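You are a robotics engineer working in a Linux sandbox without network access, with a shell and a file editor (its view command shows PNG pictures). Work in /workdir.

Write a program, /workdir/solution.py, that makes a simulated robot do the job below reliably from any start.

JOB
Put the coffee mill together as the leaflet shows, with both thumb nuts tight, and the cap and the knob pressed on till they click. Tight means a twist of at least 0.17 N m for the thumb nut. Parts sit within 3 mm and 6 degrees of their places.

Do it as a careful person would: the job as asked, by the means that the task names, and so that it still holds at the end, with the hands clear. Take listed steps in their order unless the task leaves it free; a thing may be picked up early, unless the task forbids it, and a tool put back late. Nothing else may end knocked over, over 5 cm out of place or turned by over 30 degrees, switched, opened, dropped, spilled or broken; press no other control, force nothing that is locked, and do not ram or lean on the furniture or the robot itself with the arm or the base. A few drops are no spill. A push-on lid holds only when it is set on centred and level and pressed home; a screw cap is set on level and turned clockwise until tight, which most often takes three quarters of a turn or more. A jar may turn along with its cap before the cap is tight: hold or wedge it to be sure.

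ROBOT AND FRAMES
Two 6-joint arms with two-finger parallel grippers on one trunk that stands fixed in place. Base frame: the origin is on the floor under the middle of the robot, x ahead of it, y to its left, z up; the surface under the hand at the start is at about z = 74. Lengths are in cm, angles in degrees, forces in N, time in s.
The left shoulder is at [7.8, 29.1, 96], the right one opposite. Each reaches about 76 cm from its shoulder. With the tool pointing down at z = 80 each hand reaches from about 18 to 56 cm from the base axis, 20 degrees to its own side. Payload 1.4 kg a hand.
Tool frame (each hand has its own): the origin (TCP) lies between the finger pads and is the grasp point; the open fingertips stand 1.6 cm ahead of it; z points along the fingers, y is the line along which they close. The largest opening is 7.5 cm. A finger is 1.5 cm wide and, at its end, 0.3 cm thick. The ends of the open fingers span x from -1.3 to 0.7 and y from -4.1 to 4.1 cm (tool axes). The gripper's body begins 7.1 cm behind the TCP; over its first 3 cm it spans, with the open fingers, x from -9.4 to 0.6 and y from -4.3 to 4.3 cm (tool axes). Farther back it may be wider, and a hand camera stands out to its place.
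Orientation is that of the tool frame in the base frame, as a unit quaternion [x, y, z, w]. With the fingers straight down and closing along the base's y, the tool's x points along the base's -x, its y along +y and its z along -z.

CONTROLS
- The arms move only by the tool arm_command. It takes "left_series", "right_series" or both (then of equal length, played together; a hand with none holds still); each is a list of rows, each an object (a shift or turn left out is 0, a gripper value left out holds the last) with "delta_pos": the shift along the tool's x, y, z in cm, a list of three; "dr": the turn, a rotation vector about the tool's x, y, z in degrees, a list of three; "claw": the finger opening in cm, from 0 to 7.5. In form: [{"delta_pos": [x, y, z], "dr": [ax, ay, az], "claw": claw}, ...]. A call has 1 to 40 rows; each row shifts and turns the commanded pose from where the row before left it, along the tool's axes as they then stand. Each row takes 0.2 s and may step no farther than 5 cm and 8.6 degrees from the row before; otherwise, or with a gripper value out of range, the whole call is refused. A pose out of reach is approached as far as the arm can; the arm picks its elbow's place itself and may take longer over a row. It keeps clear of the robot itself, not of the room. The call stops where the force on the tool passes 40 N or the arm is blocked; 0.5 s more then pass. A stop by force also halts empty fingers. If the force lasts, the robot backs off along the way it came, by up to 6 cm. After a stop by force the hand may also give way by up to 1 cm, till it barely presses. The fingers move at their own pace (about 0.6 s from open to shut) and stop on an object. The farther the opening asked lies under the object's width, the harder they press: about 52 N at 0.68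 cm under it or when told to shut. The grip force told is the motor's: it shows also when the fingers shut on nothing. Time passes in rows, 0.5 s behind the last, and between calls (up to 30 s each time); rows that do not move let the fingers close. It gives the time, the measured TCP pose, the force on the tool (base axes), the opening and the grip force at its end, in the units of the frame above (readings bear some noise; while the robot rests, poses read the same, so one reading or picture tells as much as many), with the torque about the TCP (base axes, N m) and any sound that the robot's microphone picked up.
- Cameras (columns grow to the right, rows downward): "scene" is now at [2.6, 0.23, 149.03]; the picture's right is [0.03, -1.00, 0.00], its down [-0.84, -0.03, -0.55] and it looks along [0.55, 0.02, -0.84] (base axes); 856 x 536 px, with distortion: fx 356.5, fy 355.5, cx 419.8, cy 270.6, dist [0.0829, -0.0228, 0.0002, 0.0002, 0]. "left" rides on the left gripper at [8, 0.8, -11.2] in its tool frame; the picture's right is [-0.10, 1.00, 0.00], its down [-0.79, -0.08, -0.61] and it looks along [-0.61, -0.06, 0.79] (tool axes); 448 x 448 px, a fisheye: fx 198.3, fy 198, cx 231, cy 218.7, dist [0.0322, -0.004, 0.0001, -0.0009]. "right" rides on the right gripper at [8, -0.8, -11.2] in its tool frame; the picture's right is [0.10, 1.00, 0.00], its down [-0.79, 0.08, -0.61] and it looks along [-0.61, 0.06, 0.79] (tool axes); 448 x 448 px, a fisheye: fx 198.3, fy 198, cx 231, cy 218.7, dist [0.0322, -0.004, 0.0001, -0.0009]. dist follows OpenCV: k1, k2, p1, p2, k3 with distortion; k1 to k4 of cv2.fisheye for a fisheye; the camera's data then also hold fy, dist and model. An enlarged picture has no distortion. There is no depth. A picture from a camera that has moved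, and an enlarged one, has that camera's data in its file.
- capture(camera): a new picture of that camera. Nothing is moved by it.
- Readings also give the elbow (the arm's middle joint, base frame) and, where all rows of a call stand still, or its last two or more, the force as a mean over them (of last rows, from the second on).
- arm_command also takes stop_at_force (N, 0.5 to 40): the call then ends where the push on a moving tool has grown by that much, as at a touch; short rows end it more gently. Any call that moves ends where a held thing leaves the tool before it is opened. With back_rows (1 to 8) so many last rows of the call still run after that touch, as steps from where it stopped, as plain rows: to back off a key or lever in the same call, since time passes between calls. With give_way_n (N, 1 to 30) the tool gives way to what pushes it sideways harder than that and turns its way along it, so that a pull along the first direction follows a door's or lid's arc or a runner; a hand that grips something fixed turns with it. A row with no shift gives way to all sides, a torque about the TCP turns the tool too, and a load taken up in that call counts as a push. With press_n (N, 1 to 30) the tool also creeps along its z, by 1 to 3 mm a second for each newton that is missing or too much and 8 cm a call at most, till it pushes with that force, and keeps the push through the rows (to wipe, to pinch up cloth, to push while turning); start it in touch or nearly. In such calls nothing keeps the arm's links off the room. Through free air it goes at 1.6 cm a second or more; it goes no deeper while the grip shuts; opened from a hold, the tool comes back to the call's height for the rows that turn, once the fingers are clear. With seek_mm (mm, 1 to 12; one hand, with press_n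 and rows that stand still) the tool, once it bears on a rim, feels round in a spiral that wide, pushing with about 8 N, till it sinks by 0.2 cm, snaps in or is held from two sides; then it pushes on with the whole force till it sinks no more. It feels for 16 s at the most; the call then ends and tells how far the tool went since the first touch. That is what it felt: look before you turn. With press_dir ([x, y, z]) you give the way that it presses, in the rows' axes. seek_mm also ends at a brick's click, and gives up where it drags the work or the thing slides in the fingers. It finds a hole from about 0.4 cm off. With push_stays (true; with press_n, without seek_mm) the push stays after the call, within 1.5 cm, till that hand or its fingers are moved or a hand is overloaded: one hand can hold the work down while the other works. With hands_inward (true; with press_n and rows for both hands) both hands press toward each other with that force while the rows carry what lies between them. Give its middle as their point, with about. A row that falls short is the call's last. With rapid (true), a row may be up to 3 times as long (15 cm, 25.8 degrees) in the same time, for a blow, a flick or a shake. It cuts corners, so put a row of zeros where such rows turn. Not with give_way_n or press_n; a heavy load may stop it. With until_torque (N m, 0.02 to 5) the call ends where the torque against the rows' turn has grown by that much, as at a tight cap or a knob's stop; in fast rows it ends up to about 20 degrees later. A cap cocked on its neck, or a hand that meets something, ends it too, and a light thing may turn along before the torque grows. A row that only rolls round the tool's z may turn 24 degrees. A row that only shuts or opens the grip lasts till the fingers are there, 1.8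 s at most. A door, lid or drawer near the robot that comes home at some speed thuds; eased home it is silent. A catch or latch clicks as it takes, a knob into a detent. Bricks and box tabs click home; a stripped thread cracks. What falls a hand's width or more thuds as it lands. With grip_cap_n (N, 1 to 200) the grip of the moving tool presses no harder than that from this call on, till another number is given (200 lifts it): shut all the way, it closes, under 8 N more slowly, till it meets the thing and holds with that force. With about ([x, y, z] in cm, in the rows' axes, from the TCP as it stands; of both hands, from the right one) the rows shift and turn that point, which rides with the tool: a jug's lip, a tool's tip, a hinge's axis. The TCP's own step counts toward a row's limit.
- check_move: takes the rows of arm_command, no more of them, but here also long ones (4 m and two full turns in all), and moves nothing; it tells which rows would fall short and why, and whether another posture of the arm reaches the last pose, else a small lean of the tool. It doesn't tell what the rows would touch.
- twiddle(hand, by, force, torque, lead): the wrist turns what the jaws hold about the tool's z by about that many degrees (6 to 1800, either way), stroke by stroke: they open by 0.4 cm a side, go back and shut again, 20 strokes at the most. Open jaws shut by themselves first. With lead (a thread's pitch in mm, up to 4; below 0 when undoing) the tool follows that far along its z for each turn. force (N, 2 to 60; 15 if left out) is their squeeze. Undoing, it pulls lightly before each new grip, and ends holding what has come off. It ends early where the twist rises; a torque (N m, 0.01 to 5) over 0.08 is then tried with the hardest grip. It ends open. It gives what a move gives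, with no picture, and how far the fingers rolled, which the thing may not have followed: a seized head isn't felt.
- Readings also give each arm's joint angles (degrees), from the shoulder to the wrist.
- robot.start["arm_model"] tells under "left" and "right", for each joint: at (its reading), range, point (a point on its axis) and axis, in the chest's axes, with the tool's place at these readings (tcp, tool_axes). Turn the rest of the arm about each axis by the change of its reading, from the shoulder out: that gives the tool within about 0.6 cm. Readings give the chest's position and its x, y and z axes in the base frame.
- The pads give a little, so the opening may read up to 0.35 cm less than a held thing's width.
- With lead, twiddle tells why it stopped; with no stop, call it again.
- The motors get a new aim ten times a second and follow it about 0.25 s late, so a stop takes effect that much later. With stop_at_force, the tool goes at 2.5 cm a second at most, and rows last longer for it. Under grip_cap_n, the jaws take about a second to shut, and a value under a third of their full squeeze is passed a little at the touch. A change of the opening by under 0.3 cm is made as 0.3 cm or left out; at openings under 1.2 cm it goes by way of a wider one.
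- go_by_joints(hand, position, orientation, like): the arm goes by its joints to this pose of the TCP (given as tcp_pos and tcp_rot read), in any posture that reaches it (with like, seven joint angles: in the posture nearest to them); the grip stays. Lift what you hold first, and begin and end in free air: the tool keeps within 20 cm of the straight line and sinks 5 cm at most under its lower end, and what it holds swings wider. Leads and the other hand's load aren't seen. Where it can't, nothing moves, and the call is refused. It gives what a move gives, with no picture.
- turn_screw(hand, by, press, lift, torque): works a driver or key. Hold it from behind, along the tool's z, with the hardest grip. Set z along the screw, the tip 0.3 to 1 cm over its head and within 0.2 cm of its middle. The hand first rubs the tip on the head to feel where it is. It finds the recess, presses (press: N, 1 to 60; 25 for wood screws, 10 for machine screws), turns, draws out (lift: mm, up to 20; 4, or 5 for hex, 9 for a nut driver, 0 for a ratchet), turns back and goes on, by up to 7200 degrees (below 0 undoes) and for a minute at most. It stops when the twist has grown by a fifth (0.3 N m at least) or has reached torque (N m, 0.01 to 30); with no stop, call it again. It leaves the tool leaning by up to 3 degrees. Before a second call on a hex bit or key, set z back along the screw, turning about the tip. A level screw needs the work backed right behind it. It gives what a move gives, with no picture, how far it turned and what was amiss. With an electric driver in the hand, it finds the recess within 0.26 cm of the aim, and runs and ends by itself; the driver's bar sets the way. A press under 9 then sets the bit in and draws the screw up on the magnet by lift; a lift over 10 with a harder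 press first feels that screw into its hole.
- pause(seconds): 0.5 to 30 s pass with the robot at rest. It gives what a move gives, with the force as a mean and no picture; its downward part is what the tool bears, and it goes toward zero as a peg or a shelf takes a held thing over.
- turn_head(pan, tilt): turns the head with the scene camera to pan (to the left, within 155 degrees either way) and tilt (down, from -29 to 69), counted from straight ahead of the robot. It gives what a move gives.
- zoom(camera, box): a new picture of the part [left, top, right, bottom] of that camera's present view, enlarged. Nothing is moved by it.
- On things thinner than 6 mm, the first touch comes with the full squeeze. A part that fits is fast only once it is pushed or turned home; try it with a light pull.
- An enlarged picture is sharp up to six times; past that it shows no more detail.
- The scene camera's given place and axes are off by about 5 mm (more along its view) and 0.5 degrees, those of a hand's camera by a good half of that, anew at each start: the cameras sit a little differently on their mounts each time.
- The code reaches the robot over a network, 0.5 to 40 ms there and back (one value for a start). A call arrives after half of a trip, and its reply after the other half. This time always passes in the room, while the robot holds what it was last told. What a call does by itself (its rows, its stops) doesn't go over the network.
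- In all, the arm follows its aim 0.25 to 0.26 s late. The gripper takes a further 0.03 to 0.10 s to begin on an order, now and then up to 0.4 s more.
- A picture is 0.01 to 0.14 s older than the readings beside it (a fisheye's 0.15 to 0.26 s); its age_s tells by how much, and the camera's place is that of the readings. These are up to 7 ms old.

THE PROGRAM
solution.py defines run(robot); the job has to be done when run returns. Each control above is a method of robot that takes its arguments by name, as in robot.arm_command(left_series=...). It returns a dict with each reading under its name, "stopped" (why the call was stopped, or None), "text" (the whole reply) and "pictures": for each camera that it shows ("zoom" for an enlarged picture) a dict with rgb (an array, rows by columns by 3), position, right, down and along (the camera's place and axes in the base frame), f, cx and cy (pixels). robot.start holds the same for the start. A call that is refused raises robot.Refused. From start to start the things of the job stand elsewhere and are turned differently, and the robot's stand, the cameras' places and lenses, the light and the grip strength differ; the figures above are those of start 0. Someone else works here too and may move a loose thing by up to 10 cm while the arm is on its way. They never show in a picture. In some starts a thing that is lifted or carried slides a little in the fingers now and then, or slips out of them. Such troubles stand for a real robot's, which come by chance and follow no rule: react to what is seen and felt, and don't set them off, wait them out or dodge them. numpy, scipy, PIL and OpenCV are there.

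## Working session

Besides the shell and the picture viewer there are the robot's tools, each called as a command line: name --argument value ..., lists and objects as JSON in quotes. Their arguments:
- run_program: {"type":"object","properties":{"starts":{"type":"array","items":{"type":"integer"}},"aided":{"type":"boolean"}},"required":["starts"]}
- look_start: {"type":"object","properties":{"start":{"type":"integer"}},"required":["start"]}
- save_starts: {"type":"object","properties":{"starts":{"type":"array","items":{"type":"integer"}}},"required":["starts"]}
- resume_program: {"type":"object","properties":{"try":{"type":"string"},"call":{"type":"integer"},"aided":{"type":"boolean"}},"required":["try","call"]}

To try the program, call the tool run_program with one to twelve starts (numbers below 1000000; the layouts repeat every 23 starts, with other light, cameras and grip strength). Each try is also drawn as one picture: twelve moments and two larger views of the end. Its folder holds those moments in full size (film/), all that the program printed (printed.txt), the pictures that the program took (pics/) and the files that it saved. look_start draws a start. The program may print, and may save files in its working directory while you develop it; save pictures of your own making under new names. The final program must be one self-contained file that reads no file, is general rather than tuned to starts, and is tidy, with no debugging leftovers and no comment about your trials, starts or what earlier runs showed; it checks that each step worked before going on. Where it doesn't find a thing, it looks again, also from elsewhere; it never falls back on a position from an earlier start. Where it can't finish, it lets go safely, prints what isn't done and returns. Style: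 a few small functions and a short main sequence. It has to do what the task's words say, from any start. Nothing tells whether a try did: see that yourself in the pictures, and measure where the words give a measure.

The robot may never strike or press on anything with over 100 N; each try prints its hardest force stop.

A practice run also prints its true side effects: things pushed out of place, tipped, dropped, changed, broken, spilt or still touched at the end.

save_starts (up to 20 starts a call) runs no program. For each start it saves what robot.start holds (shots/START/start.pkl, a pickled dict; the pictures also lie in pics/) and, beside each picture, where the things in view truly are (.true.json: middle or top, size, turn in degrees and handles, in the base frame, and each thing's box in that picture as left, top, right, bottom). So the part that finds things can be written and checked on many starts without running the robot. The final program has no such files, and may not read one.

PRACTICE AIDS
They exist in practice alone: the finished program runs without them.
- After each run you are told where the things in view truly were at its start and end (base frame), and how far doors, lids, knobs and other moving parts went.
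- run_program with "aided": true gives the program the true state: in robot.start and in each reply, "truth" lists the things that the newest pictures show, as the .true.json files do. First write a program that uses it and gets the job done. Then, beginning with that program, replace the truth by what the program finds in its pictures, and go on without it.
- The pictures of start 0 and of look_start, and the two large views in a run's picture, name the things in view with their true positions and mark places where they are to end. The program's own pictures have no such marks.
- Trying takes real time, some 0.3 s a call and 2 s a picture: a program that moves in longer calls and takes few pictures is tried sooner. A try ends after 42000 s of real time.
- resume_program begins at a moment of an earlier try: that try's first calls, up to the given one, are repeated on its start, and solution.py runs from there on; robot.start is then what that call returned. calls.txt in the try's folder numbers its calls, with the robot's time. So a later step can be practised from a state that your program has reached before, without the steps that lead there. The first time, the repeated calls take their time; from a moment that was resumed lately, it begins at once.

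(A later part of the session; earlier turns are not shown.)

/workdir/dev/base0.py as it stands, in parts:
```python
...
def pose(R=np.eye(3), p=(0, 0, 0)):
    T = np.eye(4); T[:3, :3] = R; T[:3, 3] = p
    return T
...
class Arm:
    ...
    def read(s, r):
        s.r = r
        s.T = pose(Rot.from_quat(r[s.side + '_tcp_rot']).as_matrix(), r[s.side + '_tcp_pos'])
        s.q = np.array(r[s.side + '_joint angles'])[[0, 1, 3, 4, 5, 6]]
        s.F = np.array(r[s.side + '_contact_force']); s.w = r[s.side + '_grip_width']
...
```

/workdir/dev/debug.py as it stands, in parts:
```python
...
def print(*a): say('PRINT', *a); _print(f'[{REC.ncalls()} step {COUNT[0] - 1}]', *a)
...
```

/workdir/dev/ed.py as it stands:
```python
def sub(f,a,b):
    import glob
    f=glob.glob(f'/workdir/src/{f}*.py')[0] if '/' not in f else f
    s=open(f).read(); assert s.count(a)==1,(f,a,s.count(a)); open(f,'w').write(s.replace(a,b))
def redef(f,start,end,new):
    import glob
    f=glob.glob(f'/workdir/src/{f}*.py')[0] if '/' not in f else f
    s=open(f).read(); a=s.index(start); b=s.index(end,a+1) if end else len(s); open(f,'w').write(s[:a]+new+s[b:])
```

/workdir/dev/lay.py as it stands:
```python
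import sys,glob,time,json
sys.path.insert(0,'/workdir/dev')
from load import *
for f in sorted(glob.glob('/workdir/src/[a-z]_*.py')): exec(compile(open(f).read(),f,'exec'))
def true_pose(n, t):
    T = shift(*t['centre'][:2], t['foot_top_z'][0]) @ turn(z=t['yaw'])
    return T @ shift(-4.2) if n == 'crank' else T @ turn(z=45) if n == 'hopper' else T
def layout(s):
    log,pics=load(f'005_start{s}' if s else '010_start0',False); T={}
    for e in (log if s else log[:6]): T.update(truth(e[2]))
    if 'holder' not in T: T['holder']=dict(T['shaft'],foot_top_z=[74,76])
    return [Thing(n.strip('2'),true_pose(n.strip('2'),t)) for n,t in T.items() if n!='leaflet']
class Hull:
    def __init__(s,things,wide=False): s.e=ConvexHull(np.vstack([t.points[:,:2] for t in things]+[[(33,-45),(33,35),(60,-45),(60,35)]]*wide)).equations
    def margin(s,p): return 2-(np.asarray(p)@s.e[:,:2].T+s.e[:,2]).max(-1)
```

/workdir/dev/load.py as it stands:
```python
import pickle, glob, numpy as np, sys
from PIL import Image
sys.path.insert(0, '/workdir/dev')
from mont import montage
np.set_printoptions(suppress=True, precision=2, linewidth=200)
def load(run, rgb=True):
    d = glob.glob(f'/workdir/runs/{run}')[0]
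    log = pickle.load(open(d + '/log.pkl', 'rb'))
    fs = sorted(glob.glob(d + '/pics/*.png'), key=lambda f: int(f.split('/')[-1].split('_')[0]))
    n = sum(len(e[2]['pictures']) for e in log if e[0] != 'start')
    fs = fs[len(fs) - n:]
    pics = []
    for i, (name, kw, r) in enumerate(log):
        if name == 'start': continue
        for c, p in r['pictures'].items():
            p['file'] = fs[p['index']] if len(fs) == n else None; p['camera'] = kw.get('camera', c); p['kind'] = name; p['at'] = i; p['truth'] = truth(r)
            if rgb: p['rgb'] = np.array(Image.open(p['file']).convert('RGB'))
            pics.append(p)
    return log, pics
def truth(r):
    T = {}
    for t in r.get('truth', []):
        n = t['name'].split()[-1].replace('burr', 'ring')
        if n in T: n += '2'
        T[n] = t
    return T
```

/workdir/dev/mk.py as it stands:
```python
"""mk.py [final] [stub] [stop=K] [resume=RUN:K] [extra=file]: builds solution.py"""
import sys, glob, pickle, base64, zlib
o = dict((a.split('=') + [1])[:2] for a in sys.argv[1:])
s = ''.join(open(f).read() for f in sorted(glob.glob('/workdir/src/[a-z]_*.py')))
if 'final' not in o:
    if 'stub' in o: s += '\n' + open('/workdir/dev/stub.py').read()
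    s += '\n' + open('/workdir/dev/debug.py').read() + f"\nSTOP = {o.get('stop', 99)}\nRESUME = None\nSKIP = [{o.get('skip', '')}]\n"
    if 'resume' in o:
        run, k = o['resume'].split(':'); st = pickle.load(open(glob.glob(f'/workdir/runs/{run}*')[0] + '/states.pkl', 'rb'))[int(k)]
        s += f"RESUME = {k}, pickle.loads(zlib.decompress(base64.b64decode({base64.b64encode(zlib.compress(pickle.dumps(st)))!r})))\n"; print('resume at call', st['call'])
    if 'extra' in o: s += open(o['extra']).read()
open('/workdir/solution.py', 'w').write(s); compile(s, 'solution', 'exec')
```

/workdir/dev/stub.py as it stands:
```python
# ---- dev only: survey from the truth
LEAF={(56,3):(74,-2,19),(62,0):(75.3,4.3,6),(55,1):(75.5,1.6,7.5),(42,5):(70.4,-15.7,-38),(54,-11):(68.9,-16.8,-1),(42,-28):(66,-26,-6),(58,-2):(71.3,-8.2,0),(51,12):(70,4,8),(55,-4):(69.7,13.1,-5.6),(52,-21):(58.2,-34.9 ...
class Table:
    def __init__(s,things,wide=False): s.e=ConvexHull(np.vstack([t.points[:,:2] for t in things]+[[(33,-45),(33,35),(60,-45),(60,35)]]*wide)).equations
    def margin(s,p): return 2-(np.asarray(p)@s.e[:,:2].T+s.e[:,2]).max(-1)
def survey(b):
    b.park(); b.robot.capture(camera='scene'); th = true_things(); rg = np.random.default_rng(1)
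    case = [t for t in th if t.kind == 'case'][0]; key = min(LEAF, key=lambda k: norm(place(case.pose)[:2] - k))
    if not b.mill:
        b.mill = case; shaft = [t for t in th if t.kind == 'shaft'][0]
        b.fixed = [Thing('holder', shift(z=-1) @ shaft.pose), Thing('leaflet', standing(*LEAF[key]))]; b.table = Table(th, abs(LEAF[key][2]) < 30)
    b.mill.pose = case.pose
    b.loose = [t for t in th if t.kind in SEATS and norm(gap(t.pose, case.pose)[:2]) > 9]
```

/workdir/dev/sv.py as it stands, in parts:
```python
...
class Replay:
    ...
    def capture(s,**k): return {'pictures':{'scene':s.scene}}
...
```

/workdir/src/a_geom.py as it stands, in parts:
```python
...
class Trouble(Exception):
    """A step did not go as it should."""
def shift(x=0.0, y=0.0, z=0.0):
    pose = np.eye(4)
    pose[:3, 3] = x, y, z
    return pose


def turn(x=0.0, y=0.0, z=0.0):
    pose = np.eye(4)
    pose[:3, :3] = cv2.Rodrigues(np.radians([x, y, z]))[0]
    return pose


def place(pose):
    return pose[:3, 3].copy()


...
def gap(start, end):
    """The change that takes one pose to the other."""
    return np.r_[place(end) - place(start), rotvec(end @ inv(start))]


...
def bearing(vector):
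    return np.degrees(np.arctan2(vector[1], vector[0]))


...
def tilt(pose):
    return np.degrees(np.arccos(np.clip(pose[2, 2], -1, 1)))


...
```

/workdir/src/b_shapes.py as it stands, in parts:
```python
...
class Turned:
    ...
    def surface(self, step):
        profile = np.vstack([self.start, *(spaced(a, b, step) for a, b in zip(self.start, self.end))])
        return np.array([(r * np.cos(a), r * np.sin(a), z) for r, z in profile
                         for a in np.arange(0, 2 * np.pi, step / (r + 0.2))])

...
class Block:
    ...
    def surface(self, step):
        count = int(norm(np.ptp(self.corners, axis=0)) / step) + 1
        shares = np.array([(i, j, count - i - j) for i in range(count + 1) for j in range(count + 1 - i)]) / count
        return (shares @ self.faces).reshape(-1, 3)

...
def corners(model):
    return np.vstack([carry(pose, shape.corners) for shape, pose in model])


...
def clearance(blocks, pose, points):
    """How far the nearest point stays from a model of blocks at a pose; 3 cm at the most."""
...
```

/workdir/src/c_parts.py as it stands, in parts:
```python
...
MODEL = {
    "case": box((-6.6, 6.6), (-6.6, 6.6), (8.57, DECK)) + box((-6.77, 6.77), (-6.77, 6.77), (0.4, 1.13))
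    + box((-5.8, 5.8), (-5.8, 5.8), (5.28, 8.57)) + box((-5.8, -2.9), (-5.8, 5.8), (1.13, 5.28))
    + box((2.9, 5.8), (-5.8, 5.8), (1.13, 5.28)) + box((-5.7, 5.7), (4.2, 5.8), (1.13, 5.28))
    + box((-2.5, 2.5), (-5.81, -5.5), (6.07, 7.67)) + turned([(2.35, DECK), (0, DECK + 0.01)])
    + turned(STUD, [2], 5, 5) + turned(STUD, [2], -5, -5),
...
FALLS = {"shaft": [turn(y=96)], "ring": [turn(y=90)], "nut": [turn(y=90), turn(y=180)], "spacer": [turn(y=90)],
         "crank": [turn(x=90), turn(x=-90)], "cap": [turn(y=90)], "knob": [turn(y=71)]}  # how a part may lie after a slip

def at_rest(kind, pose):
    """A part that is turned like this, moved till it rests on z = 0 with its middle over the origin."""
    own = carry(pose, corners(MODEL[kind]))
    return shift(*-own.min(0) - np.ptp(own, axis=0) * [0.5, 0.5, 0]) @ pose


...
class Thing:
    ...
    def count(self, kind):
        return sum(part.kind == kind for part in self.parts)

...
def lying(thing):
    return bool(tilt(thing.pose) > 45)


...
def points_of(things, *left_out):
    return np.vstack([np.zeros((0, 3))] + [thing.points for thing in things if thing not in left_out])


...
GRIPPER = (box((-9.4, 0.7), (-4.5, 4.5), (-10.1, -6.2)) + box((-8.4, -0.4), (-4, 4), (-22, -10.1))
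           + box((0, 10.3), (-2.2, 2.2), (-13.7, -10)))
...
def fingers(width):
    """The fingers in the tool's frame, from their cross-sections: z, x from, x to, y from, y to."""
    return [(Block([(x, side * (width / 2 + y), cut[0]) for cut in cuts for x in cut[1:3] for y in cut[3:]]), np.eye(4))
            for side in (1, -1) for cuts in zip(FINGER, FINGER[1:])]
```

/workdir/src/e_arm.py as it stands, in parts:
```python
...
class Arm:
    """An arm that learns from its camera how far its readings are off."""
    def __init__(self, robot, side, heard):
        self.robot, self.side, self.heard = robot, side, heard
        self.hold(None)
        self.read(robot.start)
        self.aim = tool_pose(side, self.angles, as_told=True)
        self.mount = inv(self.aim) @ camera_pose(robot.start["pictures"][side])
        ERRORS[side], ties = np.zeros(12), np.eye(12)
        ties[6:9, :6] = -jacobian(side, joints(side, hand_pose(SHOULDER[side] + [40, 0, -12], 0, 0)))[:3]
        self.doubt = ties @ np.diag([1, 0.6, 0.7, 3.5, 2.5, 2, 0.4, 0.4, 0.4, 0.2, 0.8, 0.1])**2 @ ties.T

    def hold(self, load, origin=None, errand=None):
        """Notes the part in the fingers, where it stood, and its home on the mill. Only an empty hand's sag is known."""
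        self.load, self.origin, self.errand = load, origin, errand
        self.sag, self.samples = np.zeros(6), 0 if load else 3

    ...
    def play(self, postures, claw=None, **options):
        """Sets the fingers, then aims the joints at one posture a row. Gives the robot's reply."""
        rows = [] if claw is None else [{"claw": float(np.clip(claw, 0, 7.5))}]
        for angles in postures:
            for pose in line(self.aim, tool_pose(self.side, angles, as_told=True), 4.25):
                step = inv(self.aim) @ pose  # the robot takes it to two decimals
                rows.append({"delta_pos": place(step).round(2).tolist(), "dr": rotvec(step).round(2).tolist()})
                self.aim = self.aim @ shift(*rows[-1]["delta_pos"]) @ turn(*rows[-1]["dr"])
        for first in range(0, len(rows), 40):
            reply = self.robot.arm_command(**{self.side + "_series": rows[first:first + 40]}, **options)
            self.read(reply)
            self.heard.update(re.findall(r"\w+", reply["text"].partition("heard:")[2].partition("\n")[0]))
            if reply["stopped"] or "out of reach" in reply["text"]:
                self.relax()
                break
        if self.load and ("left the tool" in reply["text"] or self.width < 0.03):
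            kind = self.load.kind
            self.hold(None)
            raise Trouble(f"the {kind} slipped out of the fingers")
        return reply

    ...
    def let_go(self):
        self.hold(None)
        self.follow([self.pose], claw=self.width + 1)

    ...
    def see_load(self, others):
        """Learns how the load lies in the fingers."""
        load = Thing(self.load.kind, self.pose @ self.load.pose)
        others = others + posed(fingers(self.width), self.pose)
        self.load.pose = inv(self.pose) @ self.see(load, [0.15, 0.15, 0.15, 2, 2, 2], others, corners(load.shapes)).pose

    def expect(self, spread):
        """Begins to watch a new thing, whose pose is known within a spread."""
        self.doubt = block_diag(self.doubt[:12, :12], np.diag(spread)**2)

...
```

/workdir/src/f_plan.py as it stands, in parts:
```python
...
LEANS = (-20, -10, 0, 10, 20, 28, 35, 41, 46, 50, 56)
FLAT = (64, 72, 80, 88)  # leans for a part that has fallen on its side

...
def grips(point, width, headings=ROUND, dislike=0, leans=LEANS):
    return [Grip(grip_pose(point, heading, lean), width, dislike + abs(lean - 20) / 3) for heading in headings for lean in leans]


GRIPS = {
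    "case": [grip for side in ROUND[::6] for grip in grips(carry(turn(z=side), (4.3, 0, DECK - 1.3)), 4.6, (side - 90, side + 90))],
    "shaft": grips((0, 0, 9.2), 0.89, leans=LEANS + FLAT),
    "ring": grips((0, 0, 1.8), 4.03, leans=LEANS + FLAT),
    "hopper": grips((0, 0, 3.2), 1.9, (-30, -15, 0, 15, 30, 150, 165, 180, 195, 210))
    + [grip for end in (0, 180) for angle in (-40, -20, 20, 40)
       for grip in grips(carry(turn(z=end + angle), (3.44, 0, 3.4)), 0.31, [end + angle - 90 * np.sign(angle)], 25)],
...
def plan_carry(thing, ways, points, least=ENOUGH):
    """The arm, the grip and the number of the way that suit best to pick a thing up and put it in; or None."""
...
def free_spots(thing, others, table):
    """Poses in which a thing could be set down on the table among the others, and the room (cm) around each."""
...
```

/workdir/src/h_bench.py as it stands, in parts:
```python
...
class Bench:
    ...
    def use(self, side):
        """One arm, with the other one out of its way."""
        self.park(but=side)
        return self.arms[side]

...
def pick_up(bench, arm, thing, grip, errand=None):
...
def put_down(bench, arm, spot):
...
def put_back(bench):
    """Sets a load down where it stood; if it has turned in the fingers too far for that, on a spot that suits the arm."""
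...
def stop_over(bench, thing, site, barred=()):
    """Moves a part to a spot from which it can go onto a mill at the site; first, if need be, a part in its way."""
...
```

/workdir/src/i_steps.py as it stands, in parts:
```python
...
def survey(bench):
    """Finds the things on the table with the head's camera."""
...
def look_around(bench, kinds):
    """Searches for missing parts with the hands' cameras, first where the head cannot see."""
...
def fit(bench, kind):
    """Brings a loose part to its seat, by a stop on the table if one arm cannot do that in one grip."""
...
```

```bash
cd /workdir && cat > tmp/e5.py <<'EOF'
import sys; sys.path.insert(0,'/workdir/dev')
from ed import *
sub('e','''        self.hold(None)
        self.read(robot.start)
''','''        self.read(robot.start)
        self.hold(None)
''')
sub('e','''        self.load, self.origin, self.errand = load, origin, errand
''','''        self.load, self.origin, self.errand, self.load_width = load, origin, errand, self.width
''')
sub('e','''self.width < 0.03):
            kind = self.load.kind
            self.hold(None)
''','''self.width < max(0.6 * self.load_width - 0.15, 0.03)):
            kind = self.load.kind
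            self.let_go()
''')
sub('e','''        """Learns how the load lies in the fingers."""
''','''        """Learns how the load lies in the fingers. A hopper that has slid needs a new grip, as its hub is short."""
''')
sub('e','''others, corners(load.shapes)).pose
''','''others, corners(load.shapes)).pose
        if load.kind == "hopper" and gap(load.pose, self.pose @ self.load.pose)[2] < -0.4:
            self.errand = None
            raise Trouble("the hopper has slid in the fingers")
''')
sub('f','''    "hopper": grips((0, 0, 3.2), 1.9, (-30, -15, 0, 15, 30, 150, 165, 180, 195, 210))
''','''    "hopper": grips((0, 0, 2.8), 1.9, ALONG_SPOKES, 0, LEANS[3:8]) + grips((0, 0, 3.15), 1.9, ALONG_SPOKES, 2, LEANS[:3] + LEANS[8:])
''')
sub('f','''FLAT = (64''','''ALONG_SPOKES = (-30, -15, 0, 15, 30, 150, 165, 180, 195, 210)
FLAT = (64''')
sub('c','"knob": [turn(y=71)]}','"knob": [turn(y=71), turn(y=132)]}')
EOF
python tmp/e5.py; cat > tmp/t31.py <<'EOF'
import sys; sys.path.insert(0,'/workdir/dev')
from lay import *
pts=surface(MODEL['hopper'][:1],.15)
for g in GRIPS['hopper']:
    if g.width>1 and abs(bearing(g.pose[:,1])-90)<1: print(round(180-tilt(g.pose)),round(g.pose[0,2],1),round(min(clearance(fingers(3.4)+GRIPPER,shift(z=z)@g.pose,pts) for z in (0,.5,1,1.5)),2),round(g.dislike,1),end=' | ')
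EOF
python tmp/t31.py
cat > tmp/knob.py <<'EOF'

import os
N = int((re.findall(r'start(\d+)', os.getcwd()) or [0])[0])
if N >= 500:
    SKIP = list(range(5, 18))
    def lay(bench, thing, rest):
        global ways_to_lay
        others = [o for o in bench.things if o is not thing]; w = ways_to_lay; ways_to_lay = lambda t: [rest]
        spots = free_spots(thing, others, bench.table)[0]; ways_to_lay = w
        spots = np.array([s for s in spots if norm(place(s) - place(thing.pose)) < 18 and bench.table.margin(place(s)[:2]) > 8])
        for s in np.random.default_rng(N).permutation(spots)[:900]:
            plan = plan_carry(thing, [[s]], points_of(others), 2)
            if plan:
                pick_up(bench, bench.use(plan[0]), thing, plan[1]); put_down(bench, bench.arms[plan[0]], s); t = bench.loose.pop()
                print("LAID", [t['tilt'] for t in REC.capture(camera='scene')['truth'] if 'knob' in t['name']]); survey(bench); return True
        print('cannot lay', thing.kind)
    TODO = [62, 132]
    def knob_test(bench):
        put_back(bench)
        def knob():
            look_around(bench, ['knob']); return [t for t in bench.loose if t.kind == 'knob'][0]
        while TODO: lay(bench, knob(), at_rest('knob', turn(y=TODO[0]))); TODO.pop(0)
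        for _ in range(4):
            if lying(knob()): stop_over(bench, knob(), bench.mill.pose)
    def fit2(bench, kind):
        if kind == 'hopper' and TODO is not None and not bench.mill.count('hopper'): fit(bench, kind)
        if kind != 'hopper': return fit(bench, kind)
        knob_test(bench)
    STEPS = [(n, fit2 if f is fit else f, *a) for n, f, *a in STEPS]
    _see_load, ONCE = Arm.see_load, [N % 2]
    def see_load(arm, others):
        if arm.load.kind == 'hopper' and arm.errand is not None and arm.pose[2, 3] > 90 and ONCE[0]:
            ONCE[0] = 0; arm.load.pose = inv(arm.pose) @ shift(z=0.55) @ arm.pose @ arm.load.pose
        _see_load(arm, others)
    Arm.see_load = see_load
EOF
python dev/mk.py extra=tmp/knob.py
```

```text
10 0.2 0.45 3.3 | 20 0.3 0.51 0.0 | 28 0.5 0.44 2.7 | 35 0.6 0.34 5.0 | 41 0.7 0.22 7.0 | 20 -0.3 -0.05 15.3 | 10 -0.2 0.2 12.0 | 0 0.0 0.37 8.7 | 46 0.7 0.27 10.7 | 50 0.8 0.22 12.0 | 56 0.8 0.07 14.0 | 
```

```bash
cd /workdir; ls; cat tmp/knob.py; wc -l src/*
```

```text
dev
old
pics
runs
shots
solution.py
src
start0
tmp
4),(5)

import os
N = int((re.findall(r'start(\d+)', os.getcwd()) or [0])[0])
if N >= 500:
    SKIP = list(range(5, 18))
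    def lay(bench, thing, rest):
        global ways_to_lay
        others = [o for o in bench.things if o is not thing]; w = ways_to_lay; ways_to_lay = lambda t: [rest]
        spots = free_spots(thing, others, bench.table)[0]; ways_to_lay = w
        spots = np.array([s for s in spots if norm(place(s) - place(thing.pose)) < 18 and bench.table.margin(place(s)[:2]) > 8])
        for s in np.random.default_rng(N).permutation(spots)[:900]:
            plan = plan_carry(thing, [[s]], points_of(others), 2)
            if plan:
                pick_up(bench, bench.use(plan[0]), thing, plan[1]); put_down(bench, bench.arms[plan[0]], s); t = bench.loose.pop()
                print("LAID", [t['tilt'] for t in REC.capture(camera='scene')['truth'] if 'knob' in t['name']]); survey(bench); return True
        print('cannot lay', thing.kind)
    TODO = [62, 132]
    def knob_test(bench):
        put_back(bench)
        def knob():
            look_around(bench, ['knob']); return [t for t in bench.loose if t.kind == 'knob'][0]
        while TODO: lay(bench, knob(), at_rest('knob', turn(y=TODO[0]))); TODO.pop(0)
        for _ in range(4):
            if lying(knob()): stop_over(bench, knob(), bench.mill.pose)
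    def fit2(bench, kind):
        if kind == 'hopper' and TODO is not None and not bench.mill.count('hopper'): fit(bench, kind)
        if kind != 'hopper': return fit(bench, kind)
        knob_test(bench)
    STEPS = [(n, fit2 if f is fit else f, *a) for n, f, *a in STEPS]
    _see_load, ONCE = Arm.see_load, [N % 2]
    def see_load(arm, others):
        if arm.load.kind == 'hopper' and arm.errand is not None and arm.pose[2, 3] > 90 and ONCE[0]:
            ONCE[0] = 0; arm.load.pose = inv(arm.pose) @ shift(z=0.55) @ arm.pose @ arm.load.pose
        _see_load(arm, others)
    Arm.see_load = see_load
   150 src/a_geom.py
   144 src/b_shapes.py
   108 src/c_parts.py
   126 src/d_fit.py
   204 src/e_arm.py
   444 src/f_plan.py
   221 src/g_find.py
   182 src/h_bench.py
   411 src/i_steps.py
    39 src/j_main.py
  2029 total
```

```bash
cd /workdir; diff -ru old/src_v9 src | head -300
```

```text
diff -ru old/src_v9/c_parts.py src/c_parts.py
--- old/src_v9/c_parts.py	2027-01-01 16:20:53.402115563 +0000
+++ src/c_parts.py	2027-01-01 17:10:39.647685971 +0000
@@ -33,7 +33,7 @@
 }
 SURFACE = {kind: surface(model, 1.5 if kind == "leaflet" else 0.6) for kind, model in MODEL.items()}
 FALLS = {"shaft": [turn(y=96)], "ring": [turn(y=90)], "nut": [turn(y=90), turn(y=180)], "spacer": [turn(y=90)],
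-         "crank": [turn(x=90), turn(x=-90)], "cap": [turn(y=90)], "knob": [turn(y=71)]}  # how a part may lie after a slip
+         "crank": [turn(x=90), turn(x=-90)], "cap": [turn(y=90)], "knob": [turn(y=71), turn(y=132)]}  # how a part may lie after a slip
 
 
 def at_rest(kind, pose):
diff -ru old/src_v9/e_arm.py src/e_arm.py
--- old/src_v9/e_arm.py	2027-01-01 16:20:53.402131043 +0000
+++ src/e_arm.py	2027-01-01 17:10:39.636630773 +0000
@@ -40,8 +40,8 @@
 
     def __init__(self, robot, side, heard):
         self.robot, self.side, self.heard = robot, side, heard
-        self.hold(None)
         self.read(robot.start)
+        self.hold(None)
         self.aim = tool_pose(side, self.angles, as_told=True)
         self.mount = inv(self.aim) @ camera_pose(robot.start["pictures"][side])
         ERRORS[side], ties = np.zeros(12), np.eye(12)
@@ -50,7 +50,7 @@
 
     def hold(self, load, origin=None, errand=None):
         """Notes the part in the fingers, where it stood, and its home on the mill. Only an empty hand's sag is known."""
-        self.load, self.origin, self.errand = load, origin, errand
+        self.load, self.origin, self.errand, self.load_width = load, origin, errand, self.width
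         self.sag, self.samples = np.zeros(6), 0 if load else 3
 
     def read(self, reply):
@@ -77,9 +77,9 @@
             if reply["stopped"] or "out of reach" in reply["text"]:
                 self.relax()
                 break
-        if self.load and ("left the tool" in reply["text"] or self.width < 0.03):
+        if self.load and ("left the tool" in reply["text"] or self.width < max(0.6 * self.load_width - 0.15, 0.03)):
             kind = self.load.kind
-            self.hold(None)
+            self.let_go()
             raise Trouble(f"the {kind} slipped out of the fingers")
         return reply
 
@@ -169,10 +169,13 @@
         return fits[0] if norm(gap(fits[0].pose, best.pose) * [1, 1, 1, 0.03, 0.03, 0]) < 0.25 else best
 
     def see_load(self, others):
-        """Learns how the load lies in the fingers."""
+        """Learns how the load lies in the fingers. A hopper that has slid needs a new grip, as its hub is short."""
         load = Thing(self.load.kind, self.pose @ self.load.pose)
         others = others + posed(fingers(self.width), self.pose)
         self.load.pose = inv(self.pose) @ self.see(load, [0.15, 0.15, 0.15, 2, 2, 2], others, corners(load.shapes)).pose
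+        if load.kind == "hopper" and gap(load.pose, self.pose @ self.load.pose)[2] < -0.4:
+            self.errand = None
+            raise Trouble("the hopper has slid in the fingers")
 
     def expect(self, spread):
         """Begins to watch a new thing, whose pose is known within a spread."""
diff -ru old/src_v9/f_plan.py src/f_plan.py
--- old/src_v9/f_plan.py	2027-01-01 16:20:53.402149583 +0000
+++ src/f_plan.py	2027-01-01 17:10:39.643661308 +0000
@@ -2,6 +2,7 @@
 
 ROUND = range(0, 360, 15)
 LEANS = (-20, -10, 0, 10, 20, 28, 35, 41, 46, 50, 56)
+ALONG_SPOKES = (-30, -15, 0, 15, 30, 150, 165, 180, 195, 210)
 FLAT = (64, 72, 80, 88)  # leans for a part that has fallen on its side
 
 
@@ -27,7 +28,7 @@
     "case": [grip for side in ROUND[::6] for grip in grips(carry(turn(z=side), (4.3, 0, DECK - 1.3)), 4.6, (side - 90, side + 90))],
     "shaft": grips((0, 0, 9.2), 0.89, leans=LEANS + FLAT),
     "ring": grips((0, 0, 1.8), 4.03, leans=LEANS + FLAT),
-    "hopper": grips((0, 0, 3.2), 1.9, (-30, -15, 0, 15, 30, 150, 165, 180, 195, 210))
+    "hopper": grips((0, 0, 2.8), 1.9, ALONG_SPOKES, 0, LEANS[3:8]) + grips((0, 0, 3.15), 1.9, ALONG_SPOKES, 2, LEANS[:3] + LEANS[8:])
     + [grip for end in (0, 180) for angle in (-40, -20, 20, 40)
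        for grip in grips(carry(turn(z=end + angle), (3.44, 0, 3.4)), 0.31, [end + angle - 90 * np.sign(angle)], 25)],
     "nut": grips((0, 0, 0.45), 2.35, leans=LEANS + FLAT),
```

```bash
cd /workdir; cat src/c_parts.py; cat tmp/t31.py
```

```text
# ---------------------------------------------------------------- the parts, each standing on z = 0

DECK = 9.7
STUD = [(0, DECK), (0.285, DECK), (0.285, 11.36), (0.22, 11.5), (0, 11.5)]
MODEL = {
    "case": box((-6.6, 6.6), (-6.6, 6.6), (8.57, DECK)) + box((-6.77, 6.77), (-6.77, 6.77), (0.4, 1.13))
    + box((-5.8, 5.8), (-5.8, 5.8), (5.28, 8.57)) + box((-5.8, -2.9), (-5.8, 5.8), (1.13, 5.28))
    + box((2.9, 5.8), (-5.8, 5.8), (1.13, 5.28)) + box((-5.7, 5.7), (4.2, 5.8), (1.13, 5.28))
    + box((-2.5, 2.5), (-5.81, -5.5), (6.07, 7.67)) + turned([(2.35, DECK), (0, DECK + 0.01)])
    + turned(STUD, [2], 5, 5) + turned(STUD, [2], -5, -5),
    "holder": box((-3, 3), (-3, 3), (0, 2)),
    "shaft": turned([(0, 0), (0.3, 0), (0.3, 1), (0.8, 1), (0.8, 2.6), (1.3, 2.6), (1.3, 3.05), (0.55, 5.13),
                     (0.445, 5.13), (0.445, 11.2), (0, 11.2)], [6]) + box((-0.29, 0.29), (-0.29, 0.29), (11.2, 12.45))
    + turned([(0, 12.45), (0.245, 12.45), (0.245, 13.3), (0.16, 13.4), (0, 13.4)], [2]),
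    "ring": turned([(1.635, 0), (1.92, 0), (2.016, 0.12), (2.016, 2.8), (1.635, 2.8), (1.2, 1.4)], [0, 1, 5]),
    "hopper": turned([(1.6, 0), (2.5, 0), (2.5, 1.25), (3.593, 2.99), (3.593, 4.6), (3.287, 4.6), (3.287, 2.99),
                      (1.6, 1.25)], [0, 2, 3, 6, 7])
    + turned([(0.484, 3), (0.947, 3), (0.947, 4), (0.484, 4)], [0, 1])
    + box((2.3, 8.167), (-1.09, 1.09), (0, 0.36)) + turned([(0.378, 0.36), (0, 0.37)], x=7.08)
    + box((-8.167, -2.3), (-1.09, 1.09), (0, 0.36)) + turned([(0.378, 0.36), (0, 0.37)], x=-7.08),
    "nut": turned([(0.326, 0), (0.73, 0), (0.73, 0.41), (1.209, 0.41), (1.209, 1.39), (0.326, 1.39)], [0]),
    "lid": turned([(0.505, 0), (2.9, 0), (2.9, 0.28), (3.504, 0.28), (3.504, 0.706), (1.198, 0.706), (1.198, 1.71),
                   (0.505, 1.71)], [0]),
    "spacer": turned([(0.479, 0), (0.896, 0), (0.896, 1.02), (0.479, 1.02)], [0]),
    "crank": box((-0.887, 0.887), (-0.887, 0.887), (0, 1.136)) + box((-0.344, 0.344), (-0.344, 0.344), (0.8, 1.138))
    + box((0.7, 7.4), (-0.576, 0.576), (0.04, 0.713))
    + turned([(0, 0), (1.087, 0), (1.087, 0.88), (0.29, 0.88), (0.29, 1.98), (0.21, 2.08), (0, 2.08)], [4], x=8.21),
    "cap": turned([(0, 0), (0.785, 0), (0.785, 1.096), (0.71, 1.452), (0.333, 1.772), (0, 1.772)], [3, 4]),
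    "knob": turned([(0, 0), (0.775, 0), (0.993, 0.873), (1.446, 1.955), (1.446, 2.829), (0.897, 3.436), (0, 3.436)], [2, 3]),
    "drawer": box((-2.745, 2.745), (-3.9, 6.06), (0, 3.6)) + box((-2.415, 2.415), (-3.34, 5.73), (3.3, 3.602))
    + box((-3.145, 3.145), (-4.28, -3.67), (0.06, 4.29)) + posed(tube(0, 0.87, 5.2, 6.06), shift(z=2.08) @ turn(x=90)),
    "leaflet": posed(box((0, 0.1), (-21, 21), (0, 29.7)), turn(y=33)),
}
SURFACE = {kind: surface(model, 1.5 if kind == "leaflet" else 0.6) for kind, model in MODEL.items()}
FALLS = {"shaft": [turn(y=96)], "ring": [turn(y=90)], "nut": [turn(y=90), turn(y=180)], "spacer": [turn(y=90)],
         "crank": [turn(x=90), turn(x=-90)], "cap": [turn(y=90)], "knob": [turn(y=71), turn(y=132)]}  # how a part may lie after a slip


def at_rest(kind, pose):
    """A part that is turned like this, moved till it rests on z = 0 with its middle over the origin."""
    own = carry(pose, corners(MODEL[kind]))
    return shift(*-own.min(0) - np.ptp(own, axis=0) * [0.5, 0.5, 0]) @ pose


def rests(kind, fallen=True):
    """The ways in which a part can rest on the table."""
    return [at_rest(kind, pose) for pose in [np.eye(4)] * (kind != "shaft") + FALLS.get(kind, []) * fallen]


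@dataclass(eq=False)
class Thing:
    """A part at a pose, with the parts that are mounted on it; their poses are in its frame."""
    kind: str
    pose: np.ndarray
    parts: list = field(default_factory=list)

    @property
    def model(self):
        return MODEL[self.kind] + [shape for part in self.parts for shape in part.shapes]

    @property
    def shapes(self):
        return posed(self.model, self.pose)

    @property
    def points(self):
        return carry(self.pose, np.vstack([SURFACE[self.kind], *(part.points for part in self.parts)]))

    @property
    def middle(self):
        return (corners(self.shapes).min(0) + corners(self.shapes).max(0)) / 2

    def count(self, kind):
        return sum(part.kind == kind for part in self.parts)

    def part(self, kind):
        return [part for part in self.parts if part.kind == kind][-1]


def lying(thing):
    return bool(tilt(thing.pose) > 45)


def askew(thing):
    return bool(tilt(thing.pose) > 3)


def rest_of(thing):
    return min(rests(thing.kind), key=lambda rest: norm(rest[2, :3] - thing.pose[2, :3]))


def points_of(things, *left_out):
    return np.vstack([np.zeros((0, 3))] + [thing.points for thing in things if thing not in left_out])


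FINGER = [(1.6, -0.557, 0.626, 0, 0.291), (-1.014, -2.636, 0.624, 0.048, 0.739), (-6, -7.5, 0.696, 0.401, 2.744)]
PALM = box((-9.4, 0.6), (-4.3, 4.3), (-10.1, -6.5))
GRIPPER = (box((-9.4, 0.7), (-4.5, 4.5), (-10.1, -6.2)) + box((-8.4, -0.4), (-4, 4), (-22, -10.1))
           + box((0, 10.3), (-2.2, 2.2), (-13.7, -10)))
FOREARM_SHAPE, WRIST_SHAPE = box((-4, 4), (-4, 4), (0, FOREARM + 3)), box((-4, 4), (-4, 4), (0, WRIST_LINK + 3))


def fingers(width):
    """The fingers in the tool's frame, from their cross-sections: z, x from, x to, y from, y to."""
    return [(Block([(x, side * (width / 2 + y), cut[0]) for cut in cuts for x in cut[1:3] for y in cut[3:]]), np.eye(4))
            for side in (1, -1) for cuts in zip(FINGER, FINGER[1:])]


import sys; sys.path.insert(0,'/workdir/dev')
from lay import *
pts=surface(MODEL['hopper'][:1],.15)
for g in GRIPS['hopper']:
    if g.width>1 and abs(bearing(g.pose[:,1])-90)<1: print(round(180-tilt(g.pose)),round(g.pose[0,2],1),round(min(clearance(fingers(3.4)+GRIPPER,shift(z=z)@g.pose,pts) for z in (0,.5,1,1.5)),2),round(g.dislike,1),end=' | ')
```

```bash
cd /workdir; sed -n 1,60p src/f_plan.py
```

```text
# ---------------------------------------------------------------- how each part is gripped, and where it goes

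ROUND = range(0, 360, 15)
LEANS = (-20, -10, 0, 10, 20, 28, 35, 41, 46, 50, 56)
ALONG_SPOKES = (-30, -15, 0, 15, 30, 150, 165, 180, 195, 210)
FLAT = (64, 72, 80, 88)  # leans for a part that has fallen on its side


@dataclass
class Grip:
    pose: np.ndarray  # of the tool, in the part's frame
    width: float
    dislike: float
    lying_only: bool = False  # it serves to turn a fallen part round on the table


def grip_pose(point, heading, lean):
    """The tool with the lowest edge of its fingertips level with a point, and their faces about it."""
    slant = np.sin(np.radians(lean))
    return shift(*point) @ turn(z=heading) @ hand_pose([0.8 * slant - 0.15, 0, 0.6 * abs(slant)], 0, lean)


def grips(point, width, headings=ROUND, dislike=0, leans=LEANS):
    return [Grip(grip_pose(point, heading, lean), width, dislike + abs(lean - 20) / 3) for heading in headings for lean in leans]


GRIPS = {
    "case": [grip for side in ROUND[::6] for grip in grips(carry(turn(z=side), (4.3, 0, DECK - 1.3)), 4.6, (side - 90, side + 90))],
    "shaft": grips((0, 0, 9.2), 0.89, leans=LEANS + FLAT),
    "ring": grips((0, 0, 1.8), 4.03, leans=LEANS + FLAT),
    "hopper": grips((0, 0, 2.8), 1.9, ALONG_SPOKES, 0, LEANS[3:8]) + grips((0, 0, 3.15), 1.9, ALONG_SPOKES, 2, LEANS[:3] + LEANS[8:])
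    + [grip for end in (0, 180) for angle in (-40, -20, 20, 40)
       for grip in grips(carry(turn(z=end + angle), (3.44, 0, 3.4)), 0.31, [end + angle - 90 * np.sign(angle)], 25)],
    "nut": grips((0, 0, 0.45), 2.35, leans=LEANS + FLAT),
    "lid": grips((0, 0, 0.95), 2.4),
    "spacer": grips((0, 0, 0.12), 1.8, leans=LEANS + FLAT),
    "crank": grips((0, 0, 0.15), 1.78, (0, 180)) + grips((8.21, 0, 1.1), 0.58, ROUND, 25, LEANS + FLAT),
    "cap": grips((0, 0, 0.2), 1.57, leans=LEANS + FLAT),
    "knob": grips((0, 0, 1.7), 2.9, leans=LEANS + FLAT),
    "drawer": grips((0, -4.1, 1.1), 6.29, [90], -3, LEANS[-5:]) + grips((0, 0, 1.6), 5.49, (90, 270), 10)
    + grips((0, 5.9, 2), 0.33, (0, 180), 25, LEANS[:-4]),
}


def lying_grips(kind, along, height, width, length=None):
    """Grips across a fallen part, so far from its middle and with the fingertips at a height; and grips on its two ends."""
    return [Grip(inv(at_rest(kind, fall)) @ grip_pose((along, 0, height), heading, lean), size, 20 + abs(lean - 10) / 3, True)
            for fall in FALLS[kind] for heading, size in zip(ROUND[::6], [width, length if tilt(fall) < 135 else None] * 2)
            if size for lean in (-30, *LEANS)]


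for _kind, *_sizes in [("shaft", -4.9, 0.6, 1.6), ("shaft", -0.6, 0.1, 0.89), ("shaft", 3.6, 0.1, 0.89),
                       ("ring", 0, 1.2, 4.03, 2.8), ("nut", 0.1, 0.35, 2.35, 1.39), ("spacer", 0, 0.15, 1.8, 1.02),
                       ("crank", 0, 0.3, 0.67), ("cap", -0.2, 0.12, 1.57, 1.77), ("knob", 0.65, 0.7, 2.9)]:
    GRIPS[_kind] += lying_grips(_kind, *_sizes)


@dataclass
class Seat:
    base: str  # the part that it goes on
```

```bash
cd /workdir; cat > tmp/e6.py <<'E'
import sys; sys.path.insert(0,'/workdir/dev')
from ed import *
sub('f_plan','''    "hopper": grips((0, 0, 2.8), 1.9, ALONG_SPOKES, 0, LEANS[3:8]) + grips((0, 0, 3.15), 1.9, ALONG_SPOKES, 2, LEANS[:3] + LEANS[8:])
''','''    "hopper": [grip for lean in LEANS for height in [np.interp(lean, (0, 10, 28, 50), (3.15, 2.8, 2.8, 3.15))]
               for grip in grips((0, 0, height), 1.9, ALONG_SPOKES, 6 * (height - 2.8), [lean])]
''')
E
cat dev/ed.py; python tmp/e6.py; python dev/mk.py extra=tmp/knob.py; python tmp/t31.py
```

```text
def sub(f,a,b):
    import glob
    f=glob.glob(f'/workdir/src/{f}*.py')[0] if '/' not in f else f
    s=open(f).read(); assert s.count(a)==1,(f,a,s.count(a)); open(f,'w').write(s.replace(a,b))
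def redef(f,start,end,new):
    import glob
    f=glob.glob(f'/workdir/src/{f}*.py')[0] if '/' not in f else f
    s=open(f).read(); a=s.index(start); b=s.index(end,a+1) if end else len(s); open(f,'w').write(s[:a]+new+s[b:])
20 -0.3 -0.05 15.4 | 10 -0.2 0.2 12.1 | 0 0.0 0.37 8.8 | 10 0.2 0.45 3.3 | 20 0.3 0.51 0.0 | 28 0.5 0.44 2.7 | 35 0.6 0.35 5.7 | 41 0.7 0.32 8.2 | 46 0.7 0.25 10.4 | 50 0.8 0.22 12.1 | 56 0.8 0.07 14.1 | 
```

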